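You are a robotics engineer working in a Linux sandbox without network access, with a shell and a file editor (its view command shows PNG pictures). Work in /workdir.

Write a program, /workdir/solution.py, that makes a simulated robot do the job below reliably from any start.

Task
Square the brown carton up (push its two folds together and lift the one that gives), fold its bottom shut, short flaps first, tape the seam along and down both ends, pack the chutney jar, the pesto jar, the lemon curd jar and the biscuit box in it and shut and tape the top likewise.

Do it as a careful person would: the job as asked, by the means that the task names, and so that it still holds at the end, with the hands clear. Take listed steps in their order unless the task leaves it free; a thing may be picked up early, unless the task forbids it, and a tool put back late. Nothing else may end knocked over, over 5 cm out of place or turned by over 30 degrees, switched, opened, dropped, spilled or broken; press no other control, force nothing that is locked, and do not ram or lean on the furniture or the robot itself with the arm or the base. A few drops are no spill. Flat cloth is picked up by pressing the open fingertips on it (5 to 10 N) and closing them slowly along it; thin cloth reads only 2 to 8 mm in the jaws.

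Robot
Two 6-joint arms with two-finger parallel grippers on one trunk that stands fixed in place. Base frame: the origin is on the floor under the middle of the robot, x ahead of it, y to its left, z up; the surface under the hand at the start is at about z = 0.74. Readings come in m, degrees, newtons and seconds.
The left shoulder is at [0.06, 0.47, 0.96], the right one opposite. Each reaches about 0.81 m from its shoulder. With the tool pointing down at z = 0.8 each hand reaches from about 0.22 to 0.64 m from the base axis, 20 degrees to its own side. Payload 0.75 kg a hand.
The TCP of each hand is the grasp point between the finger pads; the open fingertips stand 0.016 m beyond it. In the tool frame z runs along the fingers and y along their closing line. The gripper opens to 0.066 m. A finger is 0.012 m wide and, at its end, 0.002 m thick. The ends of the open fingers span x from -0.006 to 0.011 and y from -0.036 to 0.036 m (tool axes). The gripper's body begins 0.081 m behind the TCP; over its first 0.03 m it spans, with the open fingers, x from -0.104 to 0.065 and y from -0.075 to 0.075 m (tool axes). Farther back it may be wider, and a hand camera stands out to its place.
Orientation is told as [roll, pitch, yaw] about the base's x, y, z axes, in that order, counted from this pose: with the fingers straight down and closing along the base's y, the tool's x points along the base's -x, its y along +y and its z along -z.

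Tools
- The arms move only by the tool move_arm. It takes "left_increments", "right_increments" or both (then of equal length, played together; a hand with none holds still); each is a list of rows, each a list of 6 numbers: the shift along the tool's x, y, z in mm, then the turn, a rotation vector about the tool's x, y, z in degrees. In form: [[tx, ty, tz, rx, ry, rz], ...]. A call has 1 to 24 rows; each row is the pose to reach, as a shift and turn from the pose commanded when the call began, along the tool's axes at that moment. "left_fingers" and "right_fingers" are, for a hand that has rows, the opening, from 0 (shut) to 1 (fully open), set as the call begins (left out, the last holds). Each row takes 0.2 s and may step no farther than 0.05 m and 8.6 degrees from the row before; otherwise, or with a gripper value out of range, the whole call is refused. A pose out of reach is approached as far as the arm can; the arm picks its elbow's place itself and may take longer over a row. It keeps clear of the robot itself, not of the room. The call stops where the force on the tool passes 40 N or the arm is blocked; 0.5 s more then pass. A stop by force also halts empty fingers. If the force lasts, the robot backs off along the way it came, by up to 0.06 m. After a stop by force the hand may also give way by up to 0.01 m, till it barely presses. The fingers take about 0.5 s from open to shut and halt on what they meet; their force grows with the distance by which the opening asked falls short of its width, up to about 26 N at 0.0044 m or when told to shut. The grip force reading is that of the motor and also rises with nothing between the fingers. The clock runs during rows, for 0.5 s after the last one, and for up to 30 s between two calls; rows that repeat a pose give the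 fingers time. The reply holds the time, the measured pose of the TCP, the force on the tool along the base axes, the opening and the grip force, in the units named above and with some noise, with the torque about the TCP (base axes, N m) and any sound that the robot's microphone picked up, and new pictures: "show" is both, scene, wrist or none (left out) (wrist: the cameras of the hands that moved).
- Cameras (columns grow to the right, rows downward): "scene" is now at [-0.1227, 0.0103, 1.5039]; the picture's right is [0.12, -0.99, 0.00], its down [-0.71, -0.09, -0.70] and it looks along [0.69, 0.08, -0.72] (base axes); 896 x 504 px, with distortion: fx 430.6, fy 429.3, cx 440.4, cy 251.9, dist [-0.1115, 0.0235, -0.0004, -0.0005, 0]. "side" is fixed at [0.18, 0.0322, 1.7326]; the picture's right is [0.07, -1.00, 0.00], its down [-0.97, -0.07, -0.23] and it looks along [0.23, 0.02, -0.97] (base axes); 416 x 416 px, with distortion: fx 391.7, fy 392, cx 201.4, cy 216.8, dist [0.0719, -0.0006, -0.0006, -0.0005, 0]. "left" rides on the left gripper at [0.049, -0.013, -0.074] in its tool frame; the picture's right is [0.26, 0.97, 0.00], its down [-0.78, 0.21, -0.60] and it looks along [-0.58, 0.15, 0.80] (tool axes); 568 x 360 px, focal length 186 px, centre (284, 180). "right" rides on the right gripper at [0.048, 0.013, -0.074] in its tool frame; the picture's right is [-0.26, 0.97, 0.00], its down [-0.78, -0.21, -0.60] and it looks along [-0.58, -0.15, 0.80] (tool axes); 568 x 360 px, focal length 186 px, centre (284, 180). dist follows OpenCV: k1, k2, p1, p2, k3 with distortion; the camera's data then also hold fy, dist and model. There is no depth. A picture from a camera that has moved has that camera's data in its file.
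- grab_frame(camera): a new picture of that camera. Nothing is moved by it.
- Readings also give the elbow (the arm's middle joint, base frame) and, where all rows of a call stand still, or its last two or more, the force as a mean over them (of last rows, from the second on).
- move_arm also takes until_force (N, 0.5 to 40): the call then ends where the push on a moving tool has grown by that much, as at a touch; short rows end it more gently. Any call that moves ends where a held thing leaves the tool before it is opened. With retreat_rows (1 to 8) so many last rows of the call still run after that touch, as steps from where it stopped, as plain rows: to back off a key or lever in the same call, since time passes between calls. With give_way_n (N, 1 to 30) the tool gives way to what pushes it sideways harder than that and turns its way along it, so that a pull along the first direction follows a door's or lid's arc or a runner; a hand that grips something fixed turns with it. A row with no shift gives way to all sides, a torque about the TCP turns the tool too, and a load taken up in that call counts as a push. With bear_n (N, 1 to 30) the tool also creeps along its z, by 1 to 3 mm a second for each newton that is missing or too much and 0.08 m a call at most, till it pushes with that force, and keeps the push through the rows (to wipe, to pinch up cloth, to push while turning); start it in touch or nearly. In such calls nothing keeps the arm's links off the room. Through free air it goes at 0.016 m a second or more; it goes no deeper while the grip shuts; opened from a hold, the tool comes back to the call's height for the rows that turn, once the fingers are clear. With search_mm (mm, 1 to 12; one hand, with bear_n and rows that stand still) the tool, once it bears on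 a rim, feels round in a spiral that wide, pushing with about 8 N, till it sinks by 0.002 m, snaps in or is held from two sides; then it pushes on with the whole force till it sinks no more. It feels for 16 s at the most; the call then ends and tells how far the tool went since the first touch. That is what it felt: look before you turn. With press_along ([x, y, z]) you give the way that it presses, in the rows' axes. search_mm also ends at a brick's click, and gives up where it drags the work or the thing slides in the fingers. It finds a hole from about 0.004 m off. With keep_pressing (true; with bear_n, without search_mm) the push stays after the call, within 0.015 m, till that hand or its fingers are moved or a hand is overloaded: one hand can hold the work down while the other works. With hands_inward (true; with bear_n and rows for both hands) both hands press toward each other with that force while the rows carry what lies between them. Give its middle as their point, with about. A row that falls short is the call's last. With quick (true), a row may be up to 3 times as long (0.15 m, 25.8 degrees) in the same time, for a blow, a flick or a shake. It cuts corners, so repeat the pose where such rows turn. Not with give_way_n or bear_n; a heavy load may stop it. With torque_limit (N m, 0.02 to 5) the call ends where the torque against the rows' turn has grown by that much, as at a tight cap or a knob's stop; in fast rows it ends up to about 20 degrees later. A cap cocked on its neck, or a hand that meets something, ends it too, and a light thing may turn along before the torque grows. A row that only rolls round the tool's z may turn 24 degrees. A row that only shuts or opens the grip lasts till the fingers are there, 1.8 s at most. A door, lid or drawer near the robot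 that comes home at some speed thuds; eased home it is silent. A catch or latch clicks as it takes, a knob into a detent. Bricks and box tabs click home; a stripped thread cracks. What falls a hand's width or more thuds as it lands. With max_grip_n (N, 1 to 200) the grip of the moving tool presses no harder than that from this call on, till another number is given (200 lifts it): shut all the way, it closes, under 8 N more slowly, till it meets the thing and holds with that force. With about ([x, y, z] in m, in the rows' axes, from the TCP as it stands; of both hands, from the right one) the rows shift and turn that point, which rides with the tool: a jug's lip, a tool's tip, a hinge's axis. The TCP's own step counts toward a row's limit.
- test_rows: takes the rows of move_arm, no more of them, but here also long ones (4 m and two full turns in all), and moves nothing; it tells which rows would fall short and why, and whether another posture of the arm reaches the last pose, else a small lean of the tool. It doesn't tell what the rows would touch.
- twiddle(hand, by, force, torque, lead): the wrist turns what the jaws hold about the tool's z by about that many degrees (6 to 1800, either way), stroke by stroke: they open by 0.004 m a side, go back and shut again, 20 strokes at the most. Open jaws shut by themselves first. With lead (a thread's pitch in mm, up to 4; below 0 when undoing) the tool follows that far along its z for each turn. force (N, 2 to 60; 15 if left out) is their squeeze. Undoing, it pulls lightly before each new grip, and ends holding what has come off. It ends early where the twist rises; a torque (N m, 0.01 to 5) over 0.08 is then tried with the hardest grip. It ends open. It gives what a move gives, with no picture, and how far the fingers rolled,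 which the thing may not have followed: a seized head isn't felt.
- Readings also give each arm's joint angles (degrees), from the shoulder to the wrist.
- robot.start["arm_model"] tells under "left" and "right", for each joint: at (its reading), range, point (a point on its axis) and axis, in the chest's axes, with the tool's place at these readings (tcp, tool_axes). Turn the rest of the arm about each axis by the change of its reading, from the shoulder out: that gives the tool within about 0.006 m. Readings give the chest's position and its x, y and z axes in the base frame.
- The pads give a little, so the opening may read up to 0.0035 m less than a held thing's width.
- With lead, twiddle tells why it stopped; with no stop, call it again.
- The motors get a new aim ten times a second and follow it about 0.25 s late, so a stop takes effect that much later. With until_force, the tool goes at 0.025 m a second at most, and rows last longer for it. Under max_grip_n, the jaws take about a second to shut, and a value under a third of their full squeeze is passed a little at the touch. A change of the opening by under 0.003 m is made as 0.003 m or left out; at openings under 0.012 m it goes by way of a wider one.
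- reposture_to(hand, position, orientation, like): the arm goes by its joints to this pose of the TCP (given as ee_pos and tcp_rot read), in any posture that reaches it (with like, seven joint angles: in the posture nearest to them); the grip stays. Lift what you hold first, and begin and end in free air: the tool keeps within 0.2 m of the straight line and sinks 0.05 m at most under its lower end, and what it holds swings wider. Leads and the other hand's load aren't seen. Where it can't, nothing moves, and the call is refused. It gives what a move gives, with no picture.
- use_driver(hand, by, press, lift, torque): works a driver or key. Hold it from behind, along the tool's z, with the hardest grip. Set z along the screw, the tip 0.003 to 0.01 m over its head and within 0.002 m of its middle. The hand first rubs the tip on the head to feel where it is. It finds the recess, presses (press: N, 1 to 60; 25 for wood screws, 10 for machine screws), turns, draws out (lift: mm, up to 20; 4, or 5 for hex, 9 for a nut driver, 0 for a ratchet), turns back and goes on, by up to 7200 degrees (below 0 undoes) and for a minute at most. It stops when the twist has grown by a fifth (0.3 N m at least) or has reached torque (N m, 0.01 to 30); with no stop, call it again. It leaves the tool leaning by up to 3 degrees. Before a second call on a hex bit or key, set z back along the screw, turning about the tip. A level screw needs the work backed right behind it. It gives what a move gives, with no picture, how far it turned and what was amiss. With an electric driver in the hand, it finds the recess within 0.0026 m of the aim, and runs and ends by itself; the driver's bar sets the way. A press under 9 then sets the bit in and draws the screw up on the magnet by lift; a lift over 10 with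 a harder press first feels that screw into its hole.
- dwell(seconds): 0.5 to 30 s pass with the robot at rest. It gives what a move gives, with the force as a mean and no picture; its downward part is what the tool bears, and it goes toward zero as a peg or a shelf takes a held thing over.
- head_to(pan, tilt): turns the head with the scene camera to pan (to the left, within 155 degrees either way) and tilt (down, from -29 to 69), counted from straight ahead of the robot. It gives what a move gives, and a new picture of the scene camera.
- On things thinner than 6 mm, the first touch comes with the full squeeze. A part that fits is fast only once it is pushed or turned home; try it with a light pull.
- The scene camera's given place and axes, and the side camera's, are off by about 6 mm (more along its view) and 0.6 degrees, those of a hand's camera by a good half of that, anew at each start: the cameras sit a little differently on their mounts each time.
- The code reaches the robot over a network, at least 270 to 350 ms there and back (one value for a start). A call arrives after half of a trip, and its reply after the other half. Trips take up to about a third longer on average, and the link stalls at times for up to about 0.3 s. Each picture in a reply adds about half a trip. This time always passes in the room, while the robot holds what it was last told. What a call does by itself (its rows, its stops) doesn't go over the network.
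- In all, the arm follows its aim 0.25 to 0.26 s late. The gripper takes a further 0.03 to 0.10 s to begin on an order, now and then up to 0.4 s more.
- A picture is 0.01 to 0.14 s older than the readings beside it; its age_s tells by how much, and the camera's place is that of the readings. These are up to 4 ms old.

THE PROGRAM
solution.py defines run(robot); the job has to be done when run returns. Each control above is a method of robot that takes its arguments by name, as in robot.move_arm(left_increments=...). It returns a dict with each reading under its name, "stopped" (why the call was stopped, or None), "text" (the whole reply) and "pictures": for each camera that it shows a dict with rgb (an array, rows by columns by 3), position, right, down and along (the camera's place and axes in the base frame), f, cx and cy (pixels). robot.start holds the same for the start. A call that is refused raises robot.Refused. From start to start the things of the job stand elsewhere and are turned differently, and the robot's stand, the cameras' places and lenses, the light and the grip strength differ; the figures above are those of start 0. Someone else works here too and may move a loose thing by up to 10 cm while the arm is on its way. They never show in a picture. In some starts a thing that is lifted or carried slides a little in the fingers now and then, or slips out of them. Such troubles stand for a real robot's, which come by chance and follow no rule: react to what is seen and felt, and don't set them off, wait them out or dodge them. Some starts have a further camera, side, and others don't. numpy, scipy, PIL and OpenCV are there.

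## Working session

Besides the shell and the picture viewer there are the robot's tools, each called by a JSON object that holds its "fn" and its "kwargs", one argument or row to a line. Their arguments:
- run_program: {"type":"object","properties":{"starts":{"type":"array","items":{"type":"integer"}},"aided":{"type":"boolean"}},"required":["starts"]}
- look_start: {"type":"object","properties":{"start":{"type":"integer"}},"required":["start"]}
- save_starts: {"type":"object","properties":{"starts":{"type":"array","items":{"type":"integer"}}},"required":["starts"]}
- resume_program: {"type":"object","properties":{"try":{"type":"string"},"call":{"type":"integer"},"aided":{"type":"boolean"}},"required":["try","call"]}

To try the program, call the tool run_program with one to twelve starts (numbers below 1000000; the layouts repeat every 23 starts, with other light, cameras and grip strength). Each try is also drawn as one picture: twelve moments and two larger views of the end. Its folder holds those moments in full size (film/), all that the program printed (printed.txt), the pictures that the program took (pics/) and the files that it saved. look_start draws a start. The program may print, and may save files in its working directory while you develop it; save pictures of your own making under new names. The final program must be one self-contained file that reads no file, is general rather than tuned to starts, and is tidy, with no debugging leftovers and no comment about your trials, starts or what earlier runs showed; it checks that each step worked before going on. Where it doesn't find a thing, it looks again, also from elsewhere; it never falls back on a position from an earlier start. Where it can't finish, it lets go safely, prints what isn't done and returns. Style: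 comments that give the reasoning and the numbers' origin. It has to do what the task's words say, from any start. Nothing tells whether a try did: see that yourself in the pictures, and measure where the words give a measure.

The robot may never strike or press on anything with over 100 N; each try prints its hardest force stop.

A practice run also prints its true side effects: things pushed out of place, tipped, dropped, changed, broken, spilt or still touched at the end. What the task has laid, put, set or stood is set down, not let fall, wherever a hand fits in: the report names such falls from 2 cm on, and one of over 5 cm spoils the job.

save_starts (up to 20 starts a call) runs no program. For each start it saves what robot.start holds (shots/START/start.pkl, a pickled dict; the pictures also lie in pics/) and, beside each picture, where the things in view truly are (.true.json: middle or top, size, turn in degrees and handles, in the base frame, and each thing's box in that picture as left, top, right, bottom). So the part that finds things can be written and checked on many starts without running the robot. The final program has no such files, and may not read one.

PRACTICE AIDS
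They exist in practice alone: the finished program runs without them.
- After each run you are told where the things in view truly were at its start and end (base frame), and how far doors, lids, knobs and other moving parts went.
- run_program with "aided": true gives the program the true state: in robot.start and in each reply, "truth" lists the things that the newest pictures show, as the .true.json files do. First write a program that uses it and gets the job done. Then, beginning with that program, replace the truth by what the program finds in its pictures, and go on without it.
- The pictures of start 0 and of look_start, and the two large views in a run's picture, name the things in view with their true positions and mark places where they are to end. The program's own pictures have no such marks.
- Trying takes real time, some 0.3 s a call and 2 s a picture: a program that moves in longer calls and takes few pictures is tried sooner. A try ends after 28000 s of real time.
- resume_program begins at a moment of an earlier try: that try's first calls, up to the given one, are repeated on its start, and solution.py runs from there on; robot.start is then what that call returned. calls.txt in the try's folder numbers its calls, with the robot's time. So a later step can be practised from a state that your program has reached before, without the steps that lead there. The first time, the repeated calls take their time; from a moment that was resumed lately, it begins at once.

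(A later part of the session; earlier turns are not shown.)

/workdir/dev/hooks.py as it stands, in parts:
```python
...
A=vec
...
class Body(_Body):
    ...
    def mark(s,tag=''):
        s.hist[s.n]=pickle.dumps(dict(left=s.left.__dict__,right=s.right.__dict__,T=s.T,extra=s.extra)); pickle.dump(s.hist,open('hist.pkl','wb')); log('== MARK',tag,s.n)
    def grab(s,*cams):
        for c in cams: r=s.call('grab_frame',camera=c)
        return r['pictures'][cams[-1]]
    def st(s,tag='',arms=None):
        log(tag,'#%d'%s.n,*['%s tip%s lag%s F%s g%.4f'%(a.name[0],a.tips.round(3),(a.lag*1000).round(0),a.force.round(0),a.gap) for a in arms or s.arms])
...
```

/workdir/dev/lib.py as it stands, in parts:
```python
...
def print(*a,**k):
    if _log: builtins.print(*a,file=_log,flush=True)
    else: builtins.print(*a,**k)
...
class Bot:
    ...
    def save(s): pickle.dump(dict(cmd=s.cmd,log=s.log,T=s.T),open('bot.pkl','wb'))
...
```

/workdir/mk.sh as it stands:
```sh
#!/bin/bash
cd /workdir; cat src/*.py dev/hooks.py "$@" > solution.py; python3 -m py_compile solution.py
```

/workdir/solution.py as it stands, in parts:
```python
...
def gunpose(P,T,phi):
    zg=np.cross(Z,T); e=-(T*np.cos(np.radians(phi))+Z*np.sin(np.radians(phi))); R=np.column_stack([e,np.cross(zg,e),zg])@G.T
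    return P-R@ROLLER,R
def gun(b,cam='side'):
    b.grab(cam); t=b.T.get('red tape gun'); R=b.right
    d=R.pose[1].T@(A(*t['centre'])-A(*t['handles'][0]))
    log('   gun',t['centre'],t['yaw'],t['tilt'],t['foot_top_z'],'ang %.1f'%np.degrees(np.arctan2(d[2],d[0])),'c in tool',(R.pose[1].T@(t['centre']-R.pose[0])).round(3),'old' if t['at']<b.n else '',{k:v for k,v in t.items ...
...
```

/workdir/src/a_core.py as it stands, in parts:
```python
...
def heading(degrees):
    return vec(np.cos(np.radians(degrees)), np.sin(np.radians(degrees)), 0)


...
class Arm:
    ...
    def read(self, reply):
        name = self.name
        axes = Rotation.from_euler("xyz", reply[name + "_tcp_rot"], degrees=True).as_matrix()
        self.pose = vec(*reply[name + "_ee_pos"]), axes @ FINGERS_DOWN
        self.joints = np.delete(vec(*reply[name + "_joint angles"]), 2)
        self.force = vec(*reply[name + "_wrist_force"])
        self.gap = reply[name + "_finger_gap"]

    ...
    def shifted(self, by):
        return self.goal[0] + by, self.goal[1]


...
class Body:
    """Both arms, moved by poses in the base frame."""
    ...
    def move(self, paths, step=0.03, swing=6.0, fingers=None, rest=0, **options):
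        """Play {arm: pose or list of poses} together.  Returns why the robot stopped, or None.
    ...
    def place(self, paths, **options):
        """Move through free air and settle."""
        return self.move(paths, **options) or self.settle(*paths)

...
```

{"fn": "resume_program", "kwargs": {
  "try": "012_start0",
  "call": 9,
  "aided": true
}}

```text
start 0: the program crashed; ended at 60 s after 34 calls; force stops 0; side effects: tape gun is still touched; picture: runs/013_start0/film.png
truly, at the start (base frame, m): brown carton middle [0.358, 0.006, 0.742], turned -72.0 degrees; chutney jar middle [0.684, 0.192, 0.778], turned 73.0 degrees; brown carton inside top [0.316, -0.008, 0.818], turned -72.0 degrees; pesto jar middle [0.605, 0.204, 0.778], turned 82.0 degrees; lemon curd jar middle [0.526, 0.217, 0.778], turned 91.0 degrees; biscuit box middle [0.447, 0.229, 0.774], turned 81.0 degrees; brown carton back bottom flap middle [0.319, -0.164, 0.751], turned to 0.0 degrees (shut 90.0, open 0.0); brown carton back wall middle [0.404, -0.137, 0.751], turned to 178.0 degrees (shut 90.0, open 0.0); brown carton front bottom flap middle [0.274, -0.021, 0.742], turned to 0.0 degrees (shut 90.0, open 0.0); brown carton left bottom flap middle [0.27, 0.004, 0.748], turned to 0.0 degrees (shut 90.0, open 0.0); brown carton left wall middle [0.351, 0.03, 0.748], turned to 2.0 degrees (shut 90.0, open 0.0); brown carton back top flap middle [0.488, -0.11, 0.751], turned to 0.0 degrees (shut 90.0, open 0.0); brown carton front top flap middle [0.443, 0.033, 0.742], turned to 0.0 degrees (shut 90.0, open 0.0); brown carton left top flap middle [0.432, 0.055, 0.748], turned to 0.0 degrees (shut 90.0, open 0.0); pantry tray middle [0.558, 0.212, 0.746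], turned 81.0 degrees
truly, at the end (base frame, m): brown carton middle [0.358, 0.006, 0.745], turned -72.0 degrees; chutney jar middle [0.684, 0.192, 0.778], turned 73.0 degrees; brown carton inside top [0.317, -0.01, 0.822], turned -72.0 degrees; pesto jar middle [0.605, 0.204, 0.778], turned 82.0 degrees; lemon curd jar middle [0.526, 0.217, 0.778], turned 91.0 degrees; biscuit box middle [0.447, 0.229, 0.774], turned 81.0 degrees; brown carton left wall middle [0.351, 0.029, 0.753], turned to 2.0 degrees (shut 90.0, open 0.0); red tape gun middle [0.481, -0.124, 0.837], turned 171.0 degrees; brown carton left top flap middle [0.432, 0.055, 0.753], turned to 0.0 degrees (shut 90.0, open 0.0); brown carton left bottom flap middle [0.27, 0.004, 0.753], turned to 0.0 degrees (shut 90.0, open 0.0); brown carton front top flap middle [0.443, 0.032, 0.745], turned to 0.0 degrees (shut 90.0, open 0.0); brown carton front bottom flap middle [0.273, -0.021, 0.745], turned to 0.0 degrees (shut 90.0, open 0.0); brown carton back top flap middle [0.488, -0.111, 0.749], turned to 0.4 degrees (shut 90.0, open 0.0); brown carton back wall middle [0.404, -0.138, 0.749], turned to 178.0 degrees (shut 90.0, open 0.0); brown carton back bottom flap middle [0.319, -0.164, 0.749], turned to 0.0 degrees (shut 90.0, open 0.0); leaflet middle [0.766, -0.109, 0.873], turned -94.0 degrees
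truly, parts that move: brown carton back bottom flap turns from 90 (shut) to 0 (open) degrees: 0 at the start, 0 to 0 on the way, 0 at the end; brown carton back wall turns from 90 (shut) to 0 (open) degrees: 178 at the start, 178 to 178 on the way, 178 at the end; brown carton front bottom flap turns from 90 (shut) to 0 (open) degrees: 0 at the start, 0 to 0 on the way, 0 at the end; brown carton left bottom flap turns from 90 (shut) to 0 (open) degrees: 0 at the start, 0 to 0 on the way, 0 at the end; brown carton left wall turns from 90 (shut) to 0 (open) degrees: 2 at the start, 2 to 2 on the way, 2 at the end; brown carton back top flap turns from 90 (shut) to 0 (open) degrees: 0 at the start, 0 to 0.4 on the way, 0.4 at the end; brown carton front top flap turns from 90 (shut) to 0 (open) degrees: 0 at the start, 0 to 0 on the way, 0 at the end; brown carton left top flap turns from 90 (shut) to 0 (open) degrees: 0 at the start, 0 to 0 on the way, 0 at the end
Traceback (most recent call last):
  File "solution.py", line 345, in run
    b.move({R:gunpose(P,T,phi)},swing=3); b.st(phi,[R]); gun(b,'scene')
    ~~~~~~^^^^^^^^^^^^^^^^^^^^^^^^^^^^^^
  File "solution.py", line 211, in move
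    rows[arm] += [arm.aim(pose) for pose in between(arm.goal, end, max(1, int(np.ceil(count - 1e-6))))]
                  ~~~~~~~^^^^^^
  File "solution.py", line 142, in aim
    raise Failed(f"the {self.name} arm cannot reach {np.round(pose[0], 3)}")
<run_path>.Failed: the right arm cannot reach [ 0.531 -0.128  0.832]
```

```bash
cd /workdir; ./L; dev/mont.py last scene 1 5 290,80,640,400 1:
```

```text
/workdir/runs/013_start0/ 00:22
[  -2.6841   14.0061   89.6579    0.       76.336  -168.6841] [array([ 23.7019,  -4.0465, 105.6275,  37.6507,  44.5575, -83.5527]), array([  23.7019,   -4.0465,  105.6275, -142.3493,  -44.55
upright #12 l tip[0.336 0.248 1.071] lag[ 0. -0. -0.] F[ 1. -1.  1.] g0.0659 r tip[ 0.445 -0.102  0.994] lag[-2.  1.  1.] F[-4. -3. -6.] g0.0218
   gun [0.471, -0.125, 0.964] -8.0 91 [0.798, 1.13] ang 48.5 c in tool [ 0.04  -0.018  0.032]  {}
hold #17 l tip[0.347 0.05  0.77 ] lag[-4.  3. -8.] F[ 2. -2.  3.] g0.0000 r tip[ 0.446 -0.101  0.996] lag[-3.  0. -1.] F[-2. -1. -5.] g0.0218
== MARK  19
down #20 r tip[ 0.444 -0.102  0.959] lag[-1.  1.  1.] F[ 2. -0. -0.] g0.0218
down #21 r tip[ 0.443 -0.101  0.956] lag[-0.  1.  1.] F[ 0.  0. -1.] g0.0218
down #22 r tip[ 0.443 -0.102  0.951] lag[-0.  1.  2.] F[ 0. -0. -0.] g0.0218
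down #23 r tip[ 0.443 -0.102  0.947] lag[-0.  1.  1.] F[ 1. -1. -0.] g0.0218
down #24 r tip[ 0.442 -0.102  0.944] lag[0. 1. 1.] F[0. 0. 0.] g0.0218
down #25 r tip[ 0.444 -0.101  0.943] lag[-2.  0. -2.] F[-0. -0.  3.] g0.0218
down #26 r tip[ 0.446 -0.1    0.943] lag[-3. -1. -6.] F[ 0. -0.  5.] g0.0218
   gun [0.472, -0.124, 0.912] -7.0 90 [0.746, 1.078] ang 47.9 c in tool [ 0.041 -0.017  0.031]  {}
== MARK  28
drag #29 r tip[ 0.428 -0.098  0.942] lag[-4.  0. -5.] F[ 6.  4. -0.] g0.0218
drag #30 r tip[ 0.408 -0.095  0.942] lag[-5.  1. -5.] F[ 6.  4. -1.] g0.0218
   gun [0.435, -0.118, 0.913] -7.0 90 [0.747, 1.078] ang 48.7 c in tool [ 0.04  -0.017  0.032]  {}
drag #32 r tip[ 0.389 -0.091  0.942] lag[-5.  0. -5.] F[6. 5. 1.] g0.0218
drag #33 r tip[ 0.368 -0.087  0.942] lag[-3.  1. -5.] F[4. 4. 1.] g0.0218
   gun [0.394, -0.11, 0.913] -5.0 91 [0.748, 1.079] ang 48.5 c in tool [ 0.039 -0.017  0.031]  {}
drag #35 r tip[ 0.348 -0.084  0.942] lag[-4.  0. -5.] F[7. 4. 1.] g0.0218
drag #36 r tip[ 0.329 -0.08   0.941] lag[-4.  0. -4.] F[5. 4. 0.] g0.0218
   gun [0.354, -0.1, 0.914] -4.0 91 [0.748, 1.08] ang 49.2 c in tool [ 0.036 -0.016  0.031]  {}
== MARK  37
100 #38 r tip[ 0.423 -0.094  0.94 ] lag[ -4.  -2. -12.] F[-4. -2.  7.] g0.0227
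   gun [0.423, -0.116, 0.892] 169.0 90 [0.729, 1.055] ang 45.2 c in tool [ 0.048 -0.013  0.034]  {}
120 #40 r tip[ 0.474 -0.105  0.901] lag[-1. -1. -5.] F[-8. -4.  3.] g0.0233
   gun [0.456, -0.124, 0.851] 171.0 89 [0.689, 1.013] ang 45.8 c in tool [ 0.05  -0.014  0.038]  {}
135 #42 r tip[ 0.511 -0.109  0.884] lag[ -5.  -2. -23.] F[-7. -3. 16.] g0.0233
   gun [0.481, -0.124, 0.837] 171.0 89 [0.689, 0.984] ang 44.4 c in tool [ 0.051 -0.015  0.038]  {}
/workdir/runs/013_start0 9 (1750, 640)
```

View /workdir/v/m.png

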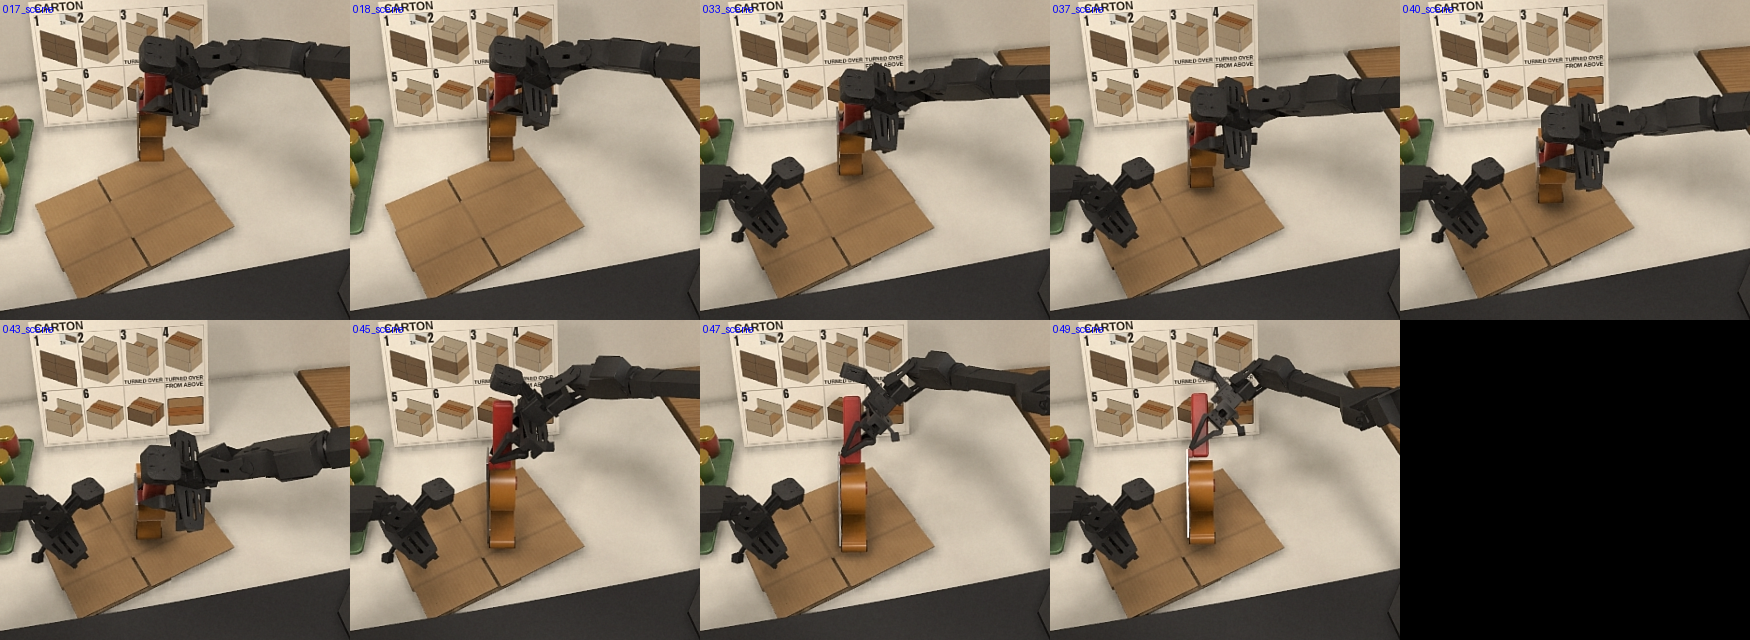

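```bash
cd /workdir; ls runs/013_start0/film runs/013_start0/pics | tr '\n' ' '; python3 -c "
from PIL import Image
import glob
d='runs/013_start0/'
W=Image.new('RGB',(1700,600))
W.paste(Image.open(d+'pics/045_scene.png').crop((380,220,530,370)).resize((600,600),Image.BICUBIC),(0,0))
W.paste(Image.open(d+'pics/049_scene.png').crop((380,220,530,370)).resize((600,600),Image.BICUBIC),(600,0))
W.paste(Image.open(sorted(glob.glob(d+'pics/*right.png'))[-1]).resize((500,317),Image.BICUBIC),(1200,0))
W.save('v/m.png'); print(Image.open(d+'film.png').size)"
```

```text
runs/013_start0/film: 00_0s.png 01_5s.png 02_16s.png 03_22s.png 04_25s.png 05_31s.png 06_41s.png 07_44s.png 08_51s.png 09_54s.png 10_59s.png 11_60s.png  runs/013_start0/pics: 012_scene.json 012_scene.png 017_scene.json 017_scene.png 018_scene.json 018_scene.png 033_scene.json 033_scene.png 034_right.json 034_right.png 037_scene.json 037_scene.png 040_scene.json 040_scene.png 043_scene.json 043_scene.png 045_scene.json 045_scene.png 047_scene.json 047_scene.png 049_scene.json 049_scene.png (1280, 1000)
```

View /workdir/v/m.png

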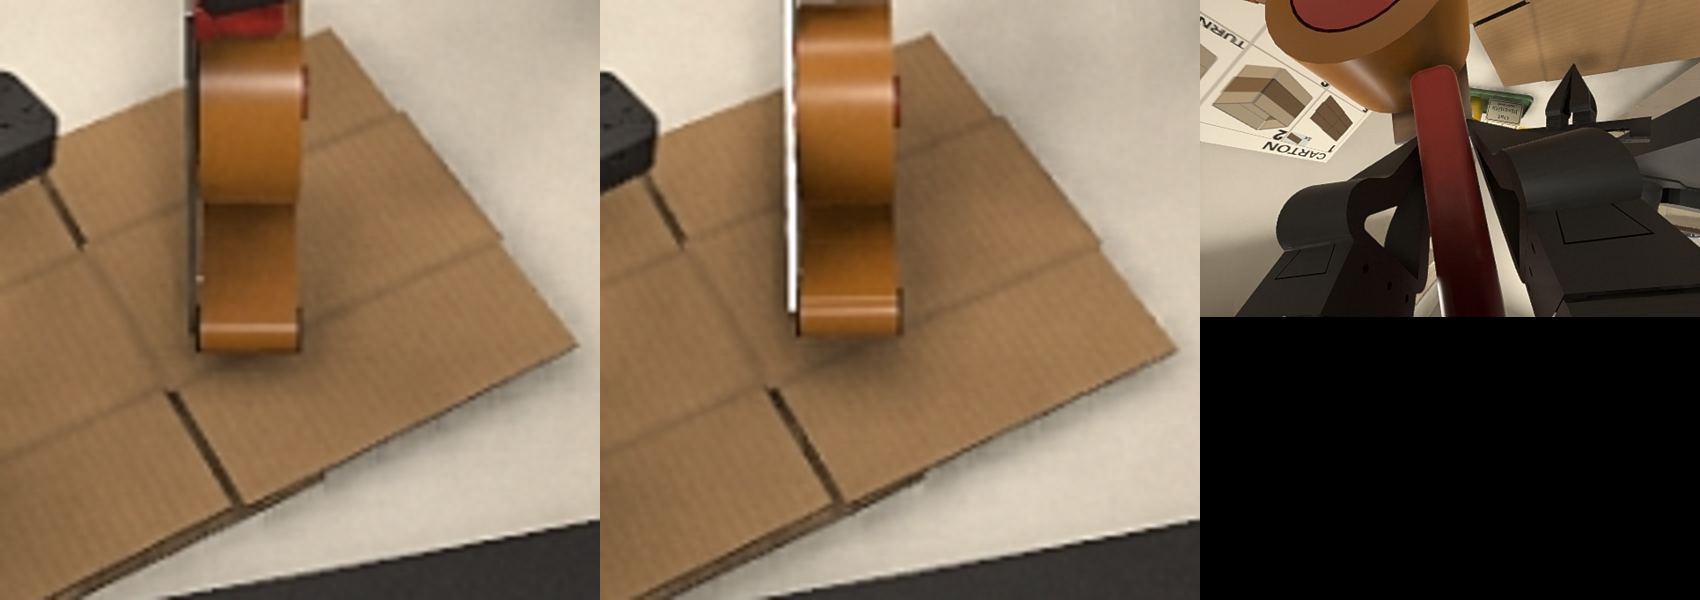

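```bash
cd /workdir; python3 - <<'EOF'
s=open('dev/e4.py').read()
s=s[:s.index('def run')]
open('dev/gun0.py','w').write(s)
EOF
cat > dev/e4.py <<'EOF'
def run(robot):
    b=Body(robot,resume=('013',19)); o,u,v=A(.358,.006,.74),heading(-72),heading(18); L,R=b.arms
    b.move({L:L.shifted(Z*.1)}); b.move({L:L.shifted(Y*.15+Z*.05)})
    for P,T,phi,d in ((A(.46,-.13,.7525),heading(170),60,.018),(o-u*.025+v*.02+Z*.011,-v,55,.018)):
        b.place({R:gunpose(P+Z*.03,T,phi)})
        b.move({R:gunpose(P+Z*(.006-d),T,phi)},step=.005,rest=5); b.st('pressed',[R]); gun(b,'scene')
        for i in range(3):
            b.move({R:R.shifted(T*.02)},step=.005); b.st('drag',[R])
        gun(b,'scene'); b.mark()
        b.move({R:R.shifted(Z*.06)},step=.01); b.st('up',[R]); gun(b,'scene'); b.grab('side')
EOF
./mk.sh dev/gun0.py dev/e4.py
```

```text
(no output)
```

{"fn": "resume_program", "kwargs": {
  "try": "013_start0",
  "call": 19,
  "aided": true
}}

```text
start 0: the program crashed; ended at 45 s after 7 calls; force stops 0; side effects: tape gun is still touched; picture: runs/014_start0/film.png
truly, at the start (base frame, m): brown carton middle [0.358, 0.006, 0.742], turned -72.0 degrees; chutney jar middle [0.684, 0.192, 0.778], turned 73.0 degrees; brown carton inside top [0.316, -0.008, 0.818], turned -72.0 degrees; pesto jar middle [0.605, 0.204, 0.778], turned 82.0 degrees; lemon curd jar middle [0.526, 0.217, 0.778], turned 91.0 degrees; biscuit box middle [0.447, 0.229, 0.774], turned 81.0 degrees; brown carton back bottom flap middle [0.319, -0.164, 0.751], turned to 0.0 degrees (shut 90.0, open 0.0); brown carton back wall middle [0.404, -0.137, 0.751], turned to 178.0 degrees (shut 90.0, open 0.0); brown carton front bottom flap middle [0.274, -0.021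, 0.742], turned to 0.0 degrees (shut 90.0, open 0.0); brown carton left bottom flap middle [0.27, 0.004, 0.748], turned to 0.0 degrees (shut 90.0, open 0.0); brown carton left wall middle [0.351, 0.03, 0.748], turned to 2.0 degrees (shut 90.0, open 0.0); brown carton back top flap middle [0.488, -0.11, 0.751], turned to 0.0 degrees (shut 90.0, open 0.0); brown carton front top flap middle [0.443, 0.033, 0.742], turned to 0.0 degrees (shut 90.0, open 0.0); brown carton left top flap middle [0.432, 0.055, 0.748], turned to 0.0 degrees (shut 90.0, open 0.0); pantry tray middle [0.558, 0.212, 0.746], turned 81.0 degrees
truly, at the end (base frame, m): brown carton middle [0.358, 0.006, 0.745], turned -72.0 degrees; chutney jar middle [0.684, 0.192, 0.778], turned 73.0 degrees; brown carton inside top [0.317, -0.01, 0.822], turned -72.0 degrees; pesto jar middle [0.605, 0.204, 0.778], turned 82.0 degrees; lemon curd jar middle [0.526, 0.217, 0.778], turned 91.0 degrees; biscuit box middle [0.447, 0.229, 0.774], turned 81.0 degrees; red tape gun middle [0.418, -0.119, 0.906], turned -9.0 degrees; brown carton back wall middle [0.404, -0.138, 0.749], turned to 178.0 degrees (shut 90.0, open 0.0); brown carton back bottom flap middle [0.319, -0.164, 0.749], turned to 0.0 degrees (shut 90.0, open 0.0); brown carton back top flap middle [0.488, -0.111, 0.749], turned to 0.4 degrees (shut 90.0, open 0.0); brown carton left wall middle [0.351, 0.029, 0.753], turned to 2.0 degrees (shut 90.0, open 0.0); brown carton front bottom flap middle [0.274, -0.021, 0.745], turned to 0.0 degrees (shut 90.0, open 0.0); brown carton left bottom flap middle [0.27, 0.004, 0.753], turned to 0.0 degrees (shut 90.0, open 0.0); brown carton front top flap middle [0.443, 0.032, 0.745], turned to 0.0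 degrees (shut 90.0, open 0.0); brown carton left top flap middle [0.432, 0.055, 0.753], turned to 0.0 degrees (shut 90.0, open 0.0); pantry tray middle [0.558, 0.212, 0.746], turned 81.0 degrees
truly, parts that move: brown carton back bottom flap turns from 90 (shut) to 0 (open) degrees: 0 at the start, 0 to 0 on the way, 0 at the end; brown carton back wall turns from 90 (shut) to 0 (open) degrees: 178 at the start, 178 to 178 on the way, 178 at the end; brown carton front bottom flap turns from 90 (shut) to 0 (open) degrees: 0 at the start, 0 to 0 on the way, 0 at the end; brown carton left bottom flap turns from 90 (shut) to 0 (open) degrees: 0 at the start, 0 to 0 on the way, 0 at the end; brown carton left wall turns from 90 (shut) to 0 (open) degrees: 2 at the start, 2 to 2 on the way, 2 at the end; brown carton back top flap turns from 90 (shut) to 0 (open) degrees: 0 at the start, 0 to 0.4 on the way, 0.4 at the end; brown carton front top flap turns from 90 (shut) to 0 (open) degrees: 0 at the start, 0 to 0 on the way, 0 at the end; brown carton left top flap turns from 90 (shut) to 0 (open) degrees: 0 at the start, 0 to 0 on the way, 0 at the end
Traceback (most recent call last):
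  File "solution.py", line 334, in run
    b.move({R:R.shifted(T*.02)},step=.005); b.st('drag',[R])
    ~~~~~~^^^^^^^^^^^^^^^^^^^^^^^^^^^^^^^^
  File "solution.py", line 211, in move
    rows[arm] += [arm.aim(pose) for pose in between(arm.goal, end, max(1, int(np.ceil(count - 1e-6))))]
                  ~~~~~~~^^^^^^
  File "solution.py", line 142, in aim
    raise Failed(f"the {self.name} arm cannot reach {np.round(pose[0], 3)}")
<run_path>.Failed: the right arm cannot reach [ 0.365 -0.1    0.925]
```

```bash
cd /workdir; ./L; dev/mont.py last scene,side 1 5 240,80,590,400 1:
```

```text
/workdir/runs/014_start0/ 00:24
pressed #24 r tip[ 0.405 -0.092  0.93 ] lag[ -3.  -4. -15.] F[ 0. -2.  5.] g0.0218
   gun [0.435, -0.118, 0.906] -8.0 89 [0.745, 1.067] ang 47.5 c in tool [ 0.042 -0.015  0.029]  {}
drag #26 r tip[ 0.388 -0.091  0.929] lag[ -5.  -1. -14.] F[4. 4. 1.] g0.0218Traceback (most recent call last):
  File "/workdir/dev/mont.py", line 20, in <module>
    w=max(i.width for i in ims);h=max(i.height for i in ims)
ValueError: max() iterable argument is empty
```

View /workdir/v/m.png

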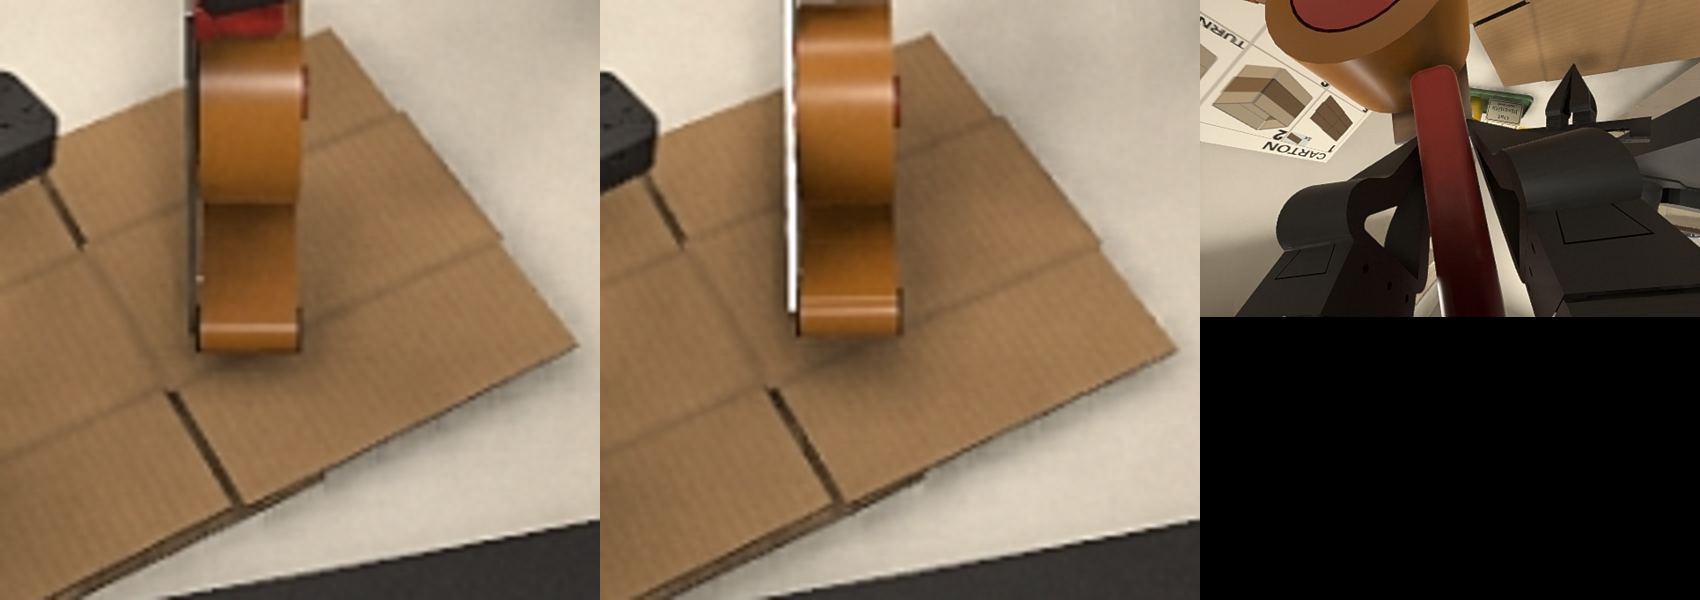

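```bash
cd /workdir; ls; cat src/a_core.py
```

```text
L
__pycache__
dev
mk.sh
pics
runs
shots
solution.py
src
start0
v
import warnings

import cv2
import numpy as np
from scipy import ndimage, optimize
from scipy.spatial.transform import Rotation

warnings.filterwarnings("ignore", message="Gimbal lock")


class Failed(Exception):
    """A step did not work and cannot be repeated to any purpose."""


# ----------------------------------------------------------------------------
# Geometry.  A pose is a pair (position, rotation matrix) in the base frame.
# ----------------------------------------------------------------------------
X, Y, Z = np.eye(3)
FINGERS_DOWN = np.diag([-1.0, 1.0, -1.0])


def vec(*parts):
    return np.array(parts, float)


def unit(v):
    return np.asarray(v, float) / np.linalg.norm(v)


def flat(v):
    return np.asarray(v, float) * (1, 1, 0)


def heading(degrees):
    return vec(np.cos(np.radians(degrees)), np.sin(np.radians(degrees)), 0)


def bearing(v):
    return float(np.degrees(np.arctan2(v[1], v[0])))


def wrap(degrees, period=360):
    return (degrees + period / 2) % period - period / 2


def turn(axis, degrees):
    return Rotation.from_rotvec(unit(axis) * np.radians(degrees)).as_matrix()


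def rotvec(matrix):
    return np.degrees(Rotation.from_matrix(matrix).as_rotvec())


def tool_axes(along, back):
    """Tool frame whose fingers point `along` and whose x (the camera's side) is nearest to `back`."""
    z = unit(along)
    x = unit(back - (back @ z) * z)
    return np.column_stack([x, np.cross(z, x), z])


def leaning(toward, tilt):
    """Fingers `tilt` degrees up from straight down toward a level direction, camera below."""
    s, c = np.sin(np.radians(tilt)), np.cos(np.radians(tilt))
    return tool_axes(toward * s - Z * c, -toward * c - Z * s)


TIP = 0.016  # the fingertips stand this far beyond the TCP


def tips_at(point, axes):
    return point - axes[:, 2] * TIP, axes


# ----------------------------------------------------------------------------
# The arms.  Link lengths and joint ranges are those of robot.start["arm_model"].
# ----------------------------------------------------------------------------
UPPER_ARM = vec(0.05955, 0, 0.3)
FOREARM, HAND = 0.3, 0.1998
RANGES = np.array([[-175, 175], [-104, 70], [2, 178], [-175, 175], [-105, 126], [-175, 175]], float)
# A moving joint trails its command by its friction over its stiffness (degrees).
FRICTION_LAG = vec(0.15, 0.55, 0.5, 0.25, 0.25, 0.25)


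class Arm:
    """Kinematics of one arm, and the command that brings its soft joints to a wanted pose."""

    def __init__(self, name):
        self.name = name
        self.sign = 1 if name == "right" else -1
        self.shoulder = vec(0.06, -0.47 * self.sign, 0.96)

    def read(self, reply):
        name = self.name
        axes = Rotation.from_euler("xyz", reply[name + "_tcp_rot"], degrees=True).as_matrix()
        self.pose = vec(*reply[name + "_ee_pos"]), axes @ FINGERS_DOWN
        self.joints = np.delete(vec(*reply[name + "_joint angles"]), 2)
        self.force = vec(*reply[name + "_wrist_force"])
        self.gap = reply[name + "_finger_gap"]

    def take_stock(self):
        """After a stop the robot's command is the measured pose."""
        self.goal = self.sent = self.pose
        self.goal_joints = self.joints
        self.lean = np.zeros(6)
        self.trim = np.zeros(6)

    def chain(self, q):
        """Elbow, wrist and tool pose at these joint angles."""
        axes = turn(Z, self.sign * q[0]) @ turn(Y, q[1])
        elbow = self.shoulder + axes @ UPPER_ARM
        axes = axes @ turn(Y, q[2] - 90)
        wrist = elbow + axes[:, 0] * FOREARM
        axes = axes @ turn(X, self.sign * q[3]) @ turn(Y, q[4]) @ turn(X, self.sign * q[5])
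        return elbow, wrist, (wrist + axes[:, 0] * HAND, axes[:, ::-1] * (-1, 1, 1))

    def postures(self, pose):
        """The two elbow-up solutions (wrist plain, wrist flipped), or none when out of reach."""
        position, axes = pose
        wrist = position - axes[:, 2] * HAND - self.shoulder
        upper, span, out = np.linalg.norm(UPPER_ARM), np.linalg.norm(wrist), np.hypot(*wrist[:2])
        cosine = (upper ** 2 + span ** 2 - FOREARM ** 2) / (2 * upper * span)
        if abs(cosine) > 1:
            return []
        rise = np.arctan2(wrist[2], out) + np.arccos(cosine)
        slope = np.degrees(np.arctan2(wrist[2] - upper * np.sin(rise), out - upper * np.cos(rise)))
        shoulder = 90 - np.degrees(rise + np.arctan2(UPPER_ARM[0], UPPER_ARM[2]))
        forearm = turn(Z, bearing(wrist)) @ turn(Y, -slope)
        a, b, c = Rotation.from_matrix(forearm.T @ (axes * (-1, 1, 1))[:, ::-1]).as_euler("XYX", degrees=True)
        arm = self.sign * bearing(wrist), shoulder, 90 - slope - shoulder
        return [vec(*arm, self.sign * a, b, self.sign * c),
                vec(*arm, wrap(self.sign * a + 180), -b, wrap(self.sign * c + 180))]

    def nearest(self, pose, q):
        """The posture that a continuous motion from q takes; rolls may run past their ranges."""
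        found = [q + wrap(p - q) for p in self.postures(pose)]
        return min(found, key=lambda p: np.abs(p - q).sum()) if found else None

    def aim(self, pose, fade=True):
        """Make `pose` the goal and return the command for it: goal plus sag plus friction lag."""
        q = self.nearest(pose, self.goal_joints)
        if q is None or room(q) < 0:
            raise Failed(f"the {self.name} arm cannot reach {np.round(pose[0], 3)}")
        self.lean = np.clip(self.lean + (q - self.goal_joints) / 0.2, -1, 1)
        if fade:  # a correction only holds near the place where it was measured
            self.trim = self.trim * np.exp(-np.linalg.norm(pose[0] - self.goal[0]) / 0.15)
        self.goal, self.goal_joints = pose, q
        out = np.linalg.norm(flat(pose[0] - pose[1][:, 2] * HAND / 2 - self.shoulder))
        sag = vec(0, -0.15 - 1.6 * out, -0.5, 0, 0, 0)  # degrees that gravity pulls the joints along
        return self.chain(np.clip(q + sag + self.lean * FRICTION_LAG + self.trim, *RANGES.T))[2]

    @property
    def lag(self):
        """How far the tool has stayed behind its goal: about 2 mm in free air, more against a thing."""
        return self.goal[0] - self.pose[0]

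    @property
    def tips(self):
        return self.pose[0] + self.pose[1][:, 2] * TIP

    def shifted(self, by):
        return self.goal[0] + by, self.goal[1]


def room(q):
    """Degrees left to the nearest joint limit."""
    return float(np.minimum(q - RANGES[:, 0], RANGES[:, 1] - q).min())


def between(start, end, count):
    swing = Rotation.from_matrix(start[1].T @ end[1]).as_rotvec()
    return [(start[0] + (end[0] - start[0]) * t, start[1] @ Rotation.from_rotvec(swing * t).as_matrix())
            for t in np.arange(1, count + 1) / count]


def increment(base, pose):
    return [*map(float, base[1].T @ (pose[0] - base[0]) * 1000), *map(float, rotvec(base[1].T @ pose[1]))]


class Body:
    """Both arms, moved by poses in the base frame."""

    def __init__(self, robot):
        self.robot = robot
        self.left, self.right = self.arms = Arm("left"), Arm("right")
        for arm in self.arms:
            arm.read(robot.start)
            arm.take_stock()

    def call(self, name, **arguments):
        reply = getattr(self.robot, name)(**arguments)
        if "left_ee_pos" in reply:
            for arm in self.arms:
                arm.read(reply)
        return reply

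    def move(self, paths, step=0.03, swing=6.0, fingers=None, rest=0, **options):
        """Play {arm: pose or list of poses} together.  Returns why the robot stopped, or None.

        step (m) and swing (degrees) limit a row of 0.2 s; rest adds rows that stand still.
        """
        fingers = fingers or {}
        paths = {arm: [path] if isinstance(path, tuple) else list(path) for arm, path in paths.items()}
        for arm in fingers:
            paths.setdefault(arm, [arm.goal])
        rows = {arm: [] for arm in paths}
        for i in range(max(map(len, paths.values()))):
            ends = {arm: path[min(i, len(path) - 1)] for arm, path in paths.items()}
            count = max(max(np.linalg.norm(end[0] - arm.goal[0]) / step,
                            np.linalg.norm(rotvec(arm.goal[1].T @ end[1])) / swing) for arm, end in ends.items())
            for arm, end in ends.items():
                rows[arm] += [arm.aim(pose) for pose in between(arm.goal, end, max(1, int(np.ceil(count - 1e-6))))]
        return self.send({arm: poses + poses[-1:] * rest for arm, poses in rows.items()}, fingers, **options)

    def send(self, rows, fingers=None, **options):
        for first in range(0, len(next(iter(rows.values()))), 24):
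            arguments = dict(options)
            for arm, poses in rows.items():
                batch = poses[first:first + 24]
                arguments[arm.name + "_increments"] = [increment(arm.sent, pose) for pose in batch]
                arm.sent = batch[-1]
                if fingers and arm in fingers and first == 0:
                    arguments[arm.name + "_fingers"] = float(fingers[arm])
            stopped = self.call("move_arm", **arguments)["stopped"]
            if stopped:
                for arm in rows:
                    arm.take_stock()
                return stopped
        return None

    def settle(self, *arms):
        """In free air: take out what the readings show to be left of the error."""
        rows = {}
        for arm in arms:
            error = arm.goal_joints - arm.nearest(arm.pose, arm.goal_joints)
            error[3:] *= abs(arm.goal_joints[4]) > 12  # a straight wrist's rolls are ill-defined
            lean = np.clip(arm.lean + error / 0.2, -1, 1)
            arm.lean, arm.trim = lean, np.clip(arm.trim + 0.8 * error, -2.5, 2.5)
            rows[arm] = [arm.aim(arm.goal)]
        return self.send(rows)

    def place(self, paths, **options):
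        """Move through free air and settle."""
        return self.move(paths, **options) or self.settle(*paths)

    def grip(self, fingers, **options):
        return self.move({}, fingers=fingers, rest=3, **options)

    def travel(self, targets, **options):
        """Go by the joints to {arm: joint angles}; the caller sees to it that the way is free."""
        count = max(np.max(np.abs(q - arm.goal_joints) / (3.5, 3, 4, 5, 4, 6)) for arm, q in targets.items())
        shares = np.linspace(0, 1, int(count) + 2)[1:]
        return self.move({arm: [arm.chain(arm.goal_joints + (q - arm.goal_joints) * t)[2] for t in shares]
                          for arm, q in targets.items()}, step=0.045, swing=7.5, **options)

    def feel(self, ways, reach, lag=0.004, step=0.004):
        """Advance {arm: direction} in steps till each arm trails by `lag`, so touches something.

        The force readings carry up to 15 N of friction, while the pose readings are steady.
        Returns the arms that touched within `reach`.
        """
        ways, touched = dict(ways), []
        for _ in range(int(np.ceil(reach / step))):
            stopped = self.move({arm: arm.shifted(way * step) for arm, way in ways.items()})
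            for arm in [arm for arm, way in ways.items() if stopped or arm.lag @ way > lag]:
                touched.append(arm)
                del ways[arm]
            if not ways:
                break
        return touched
```

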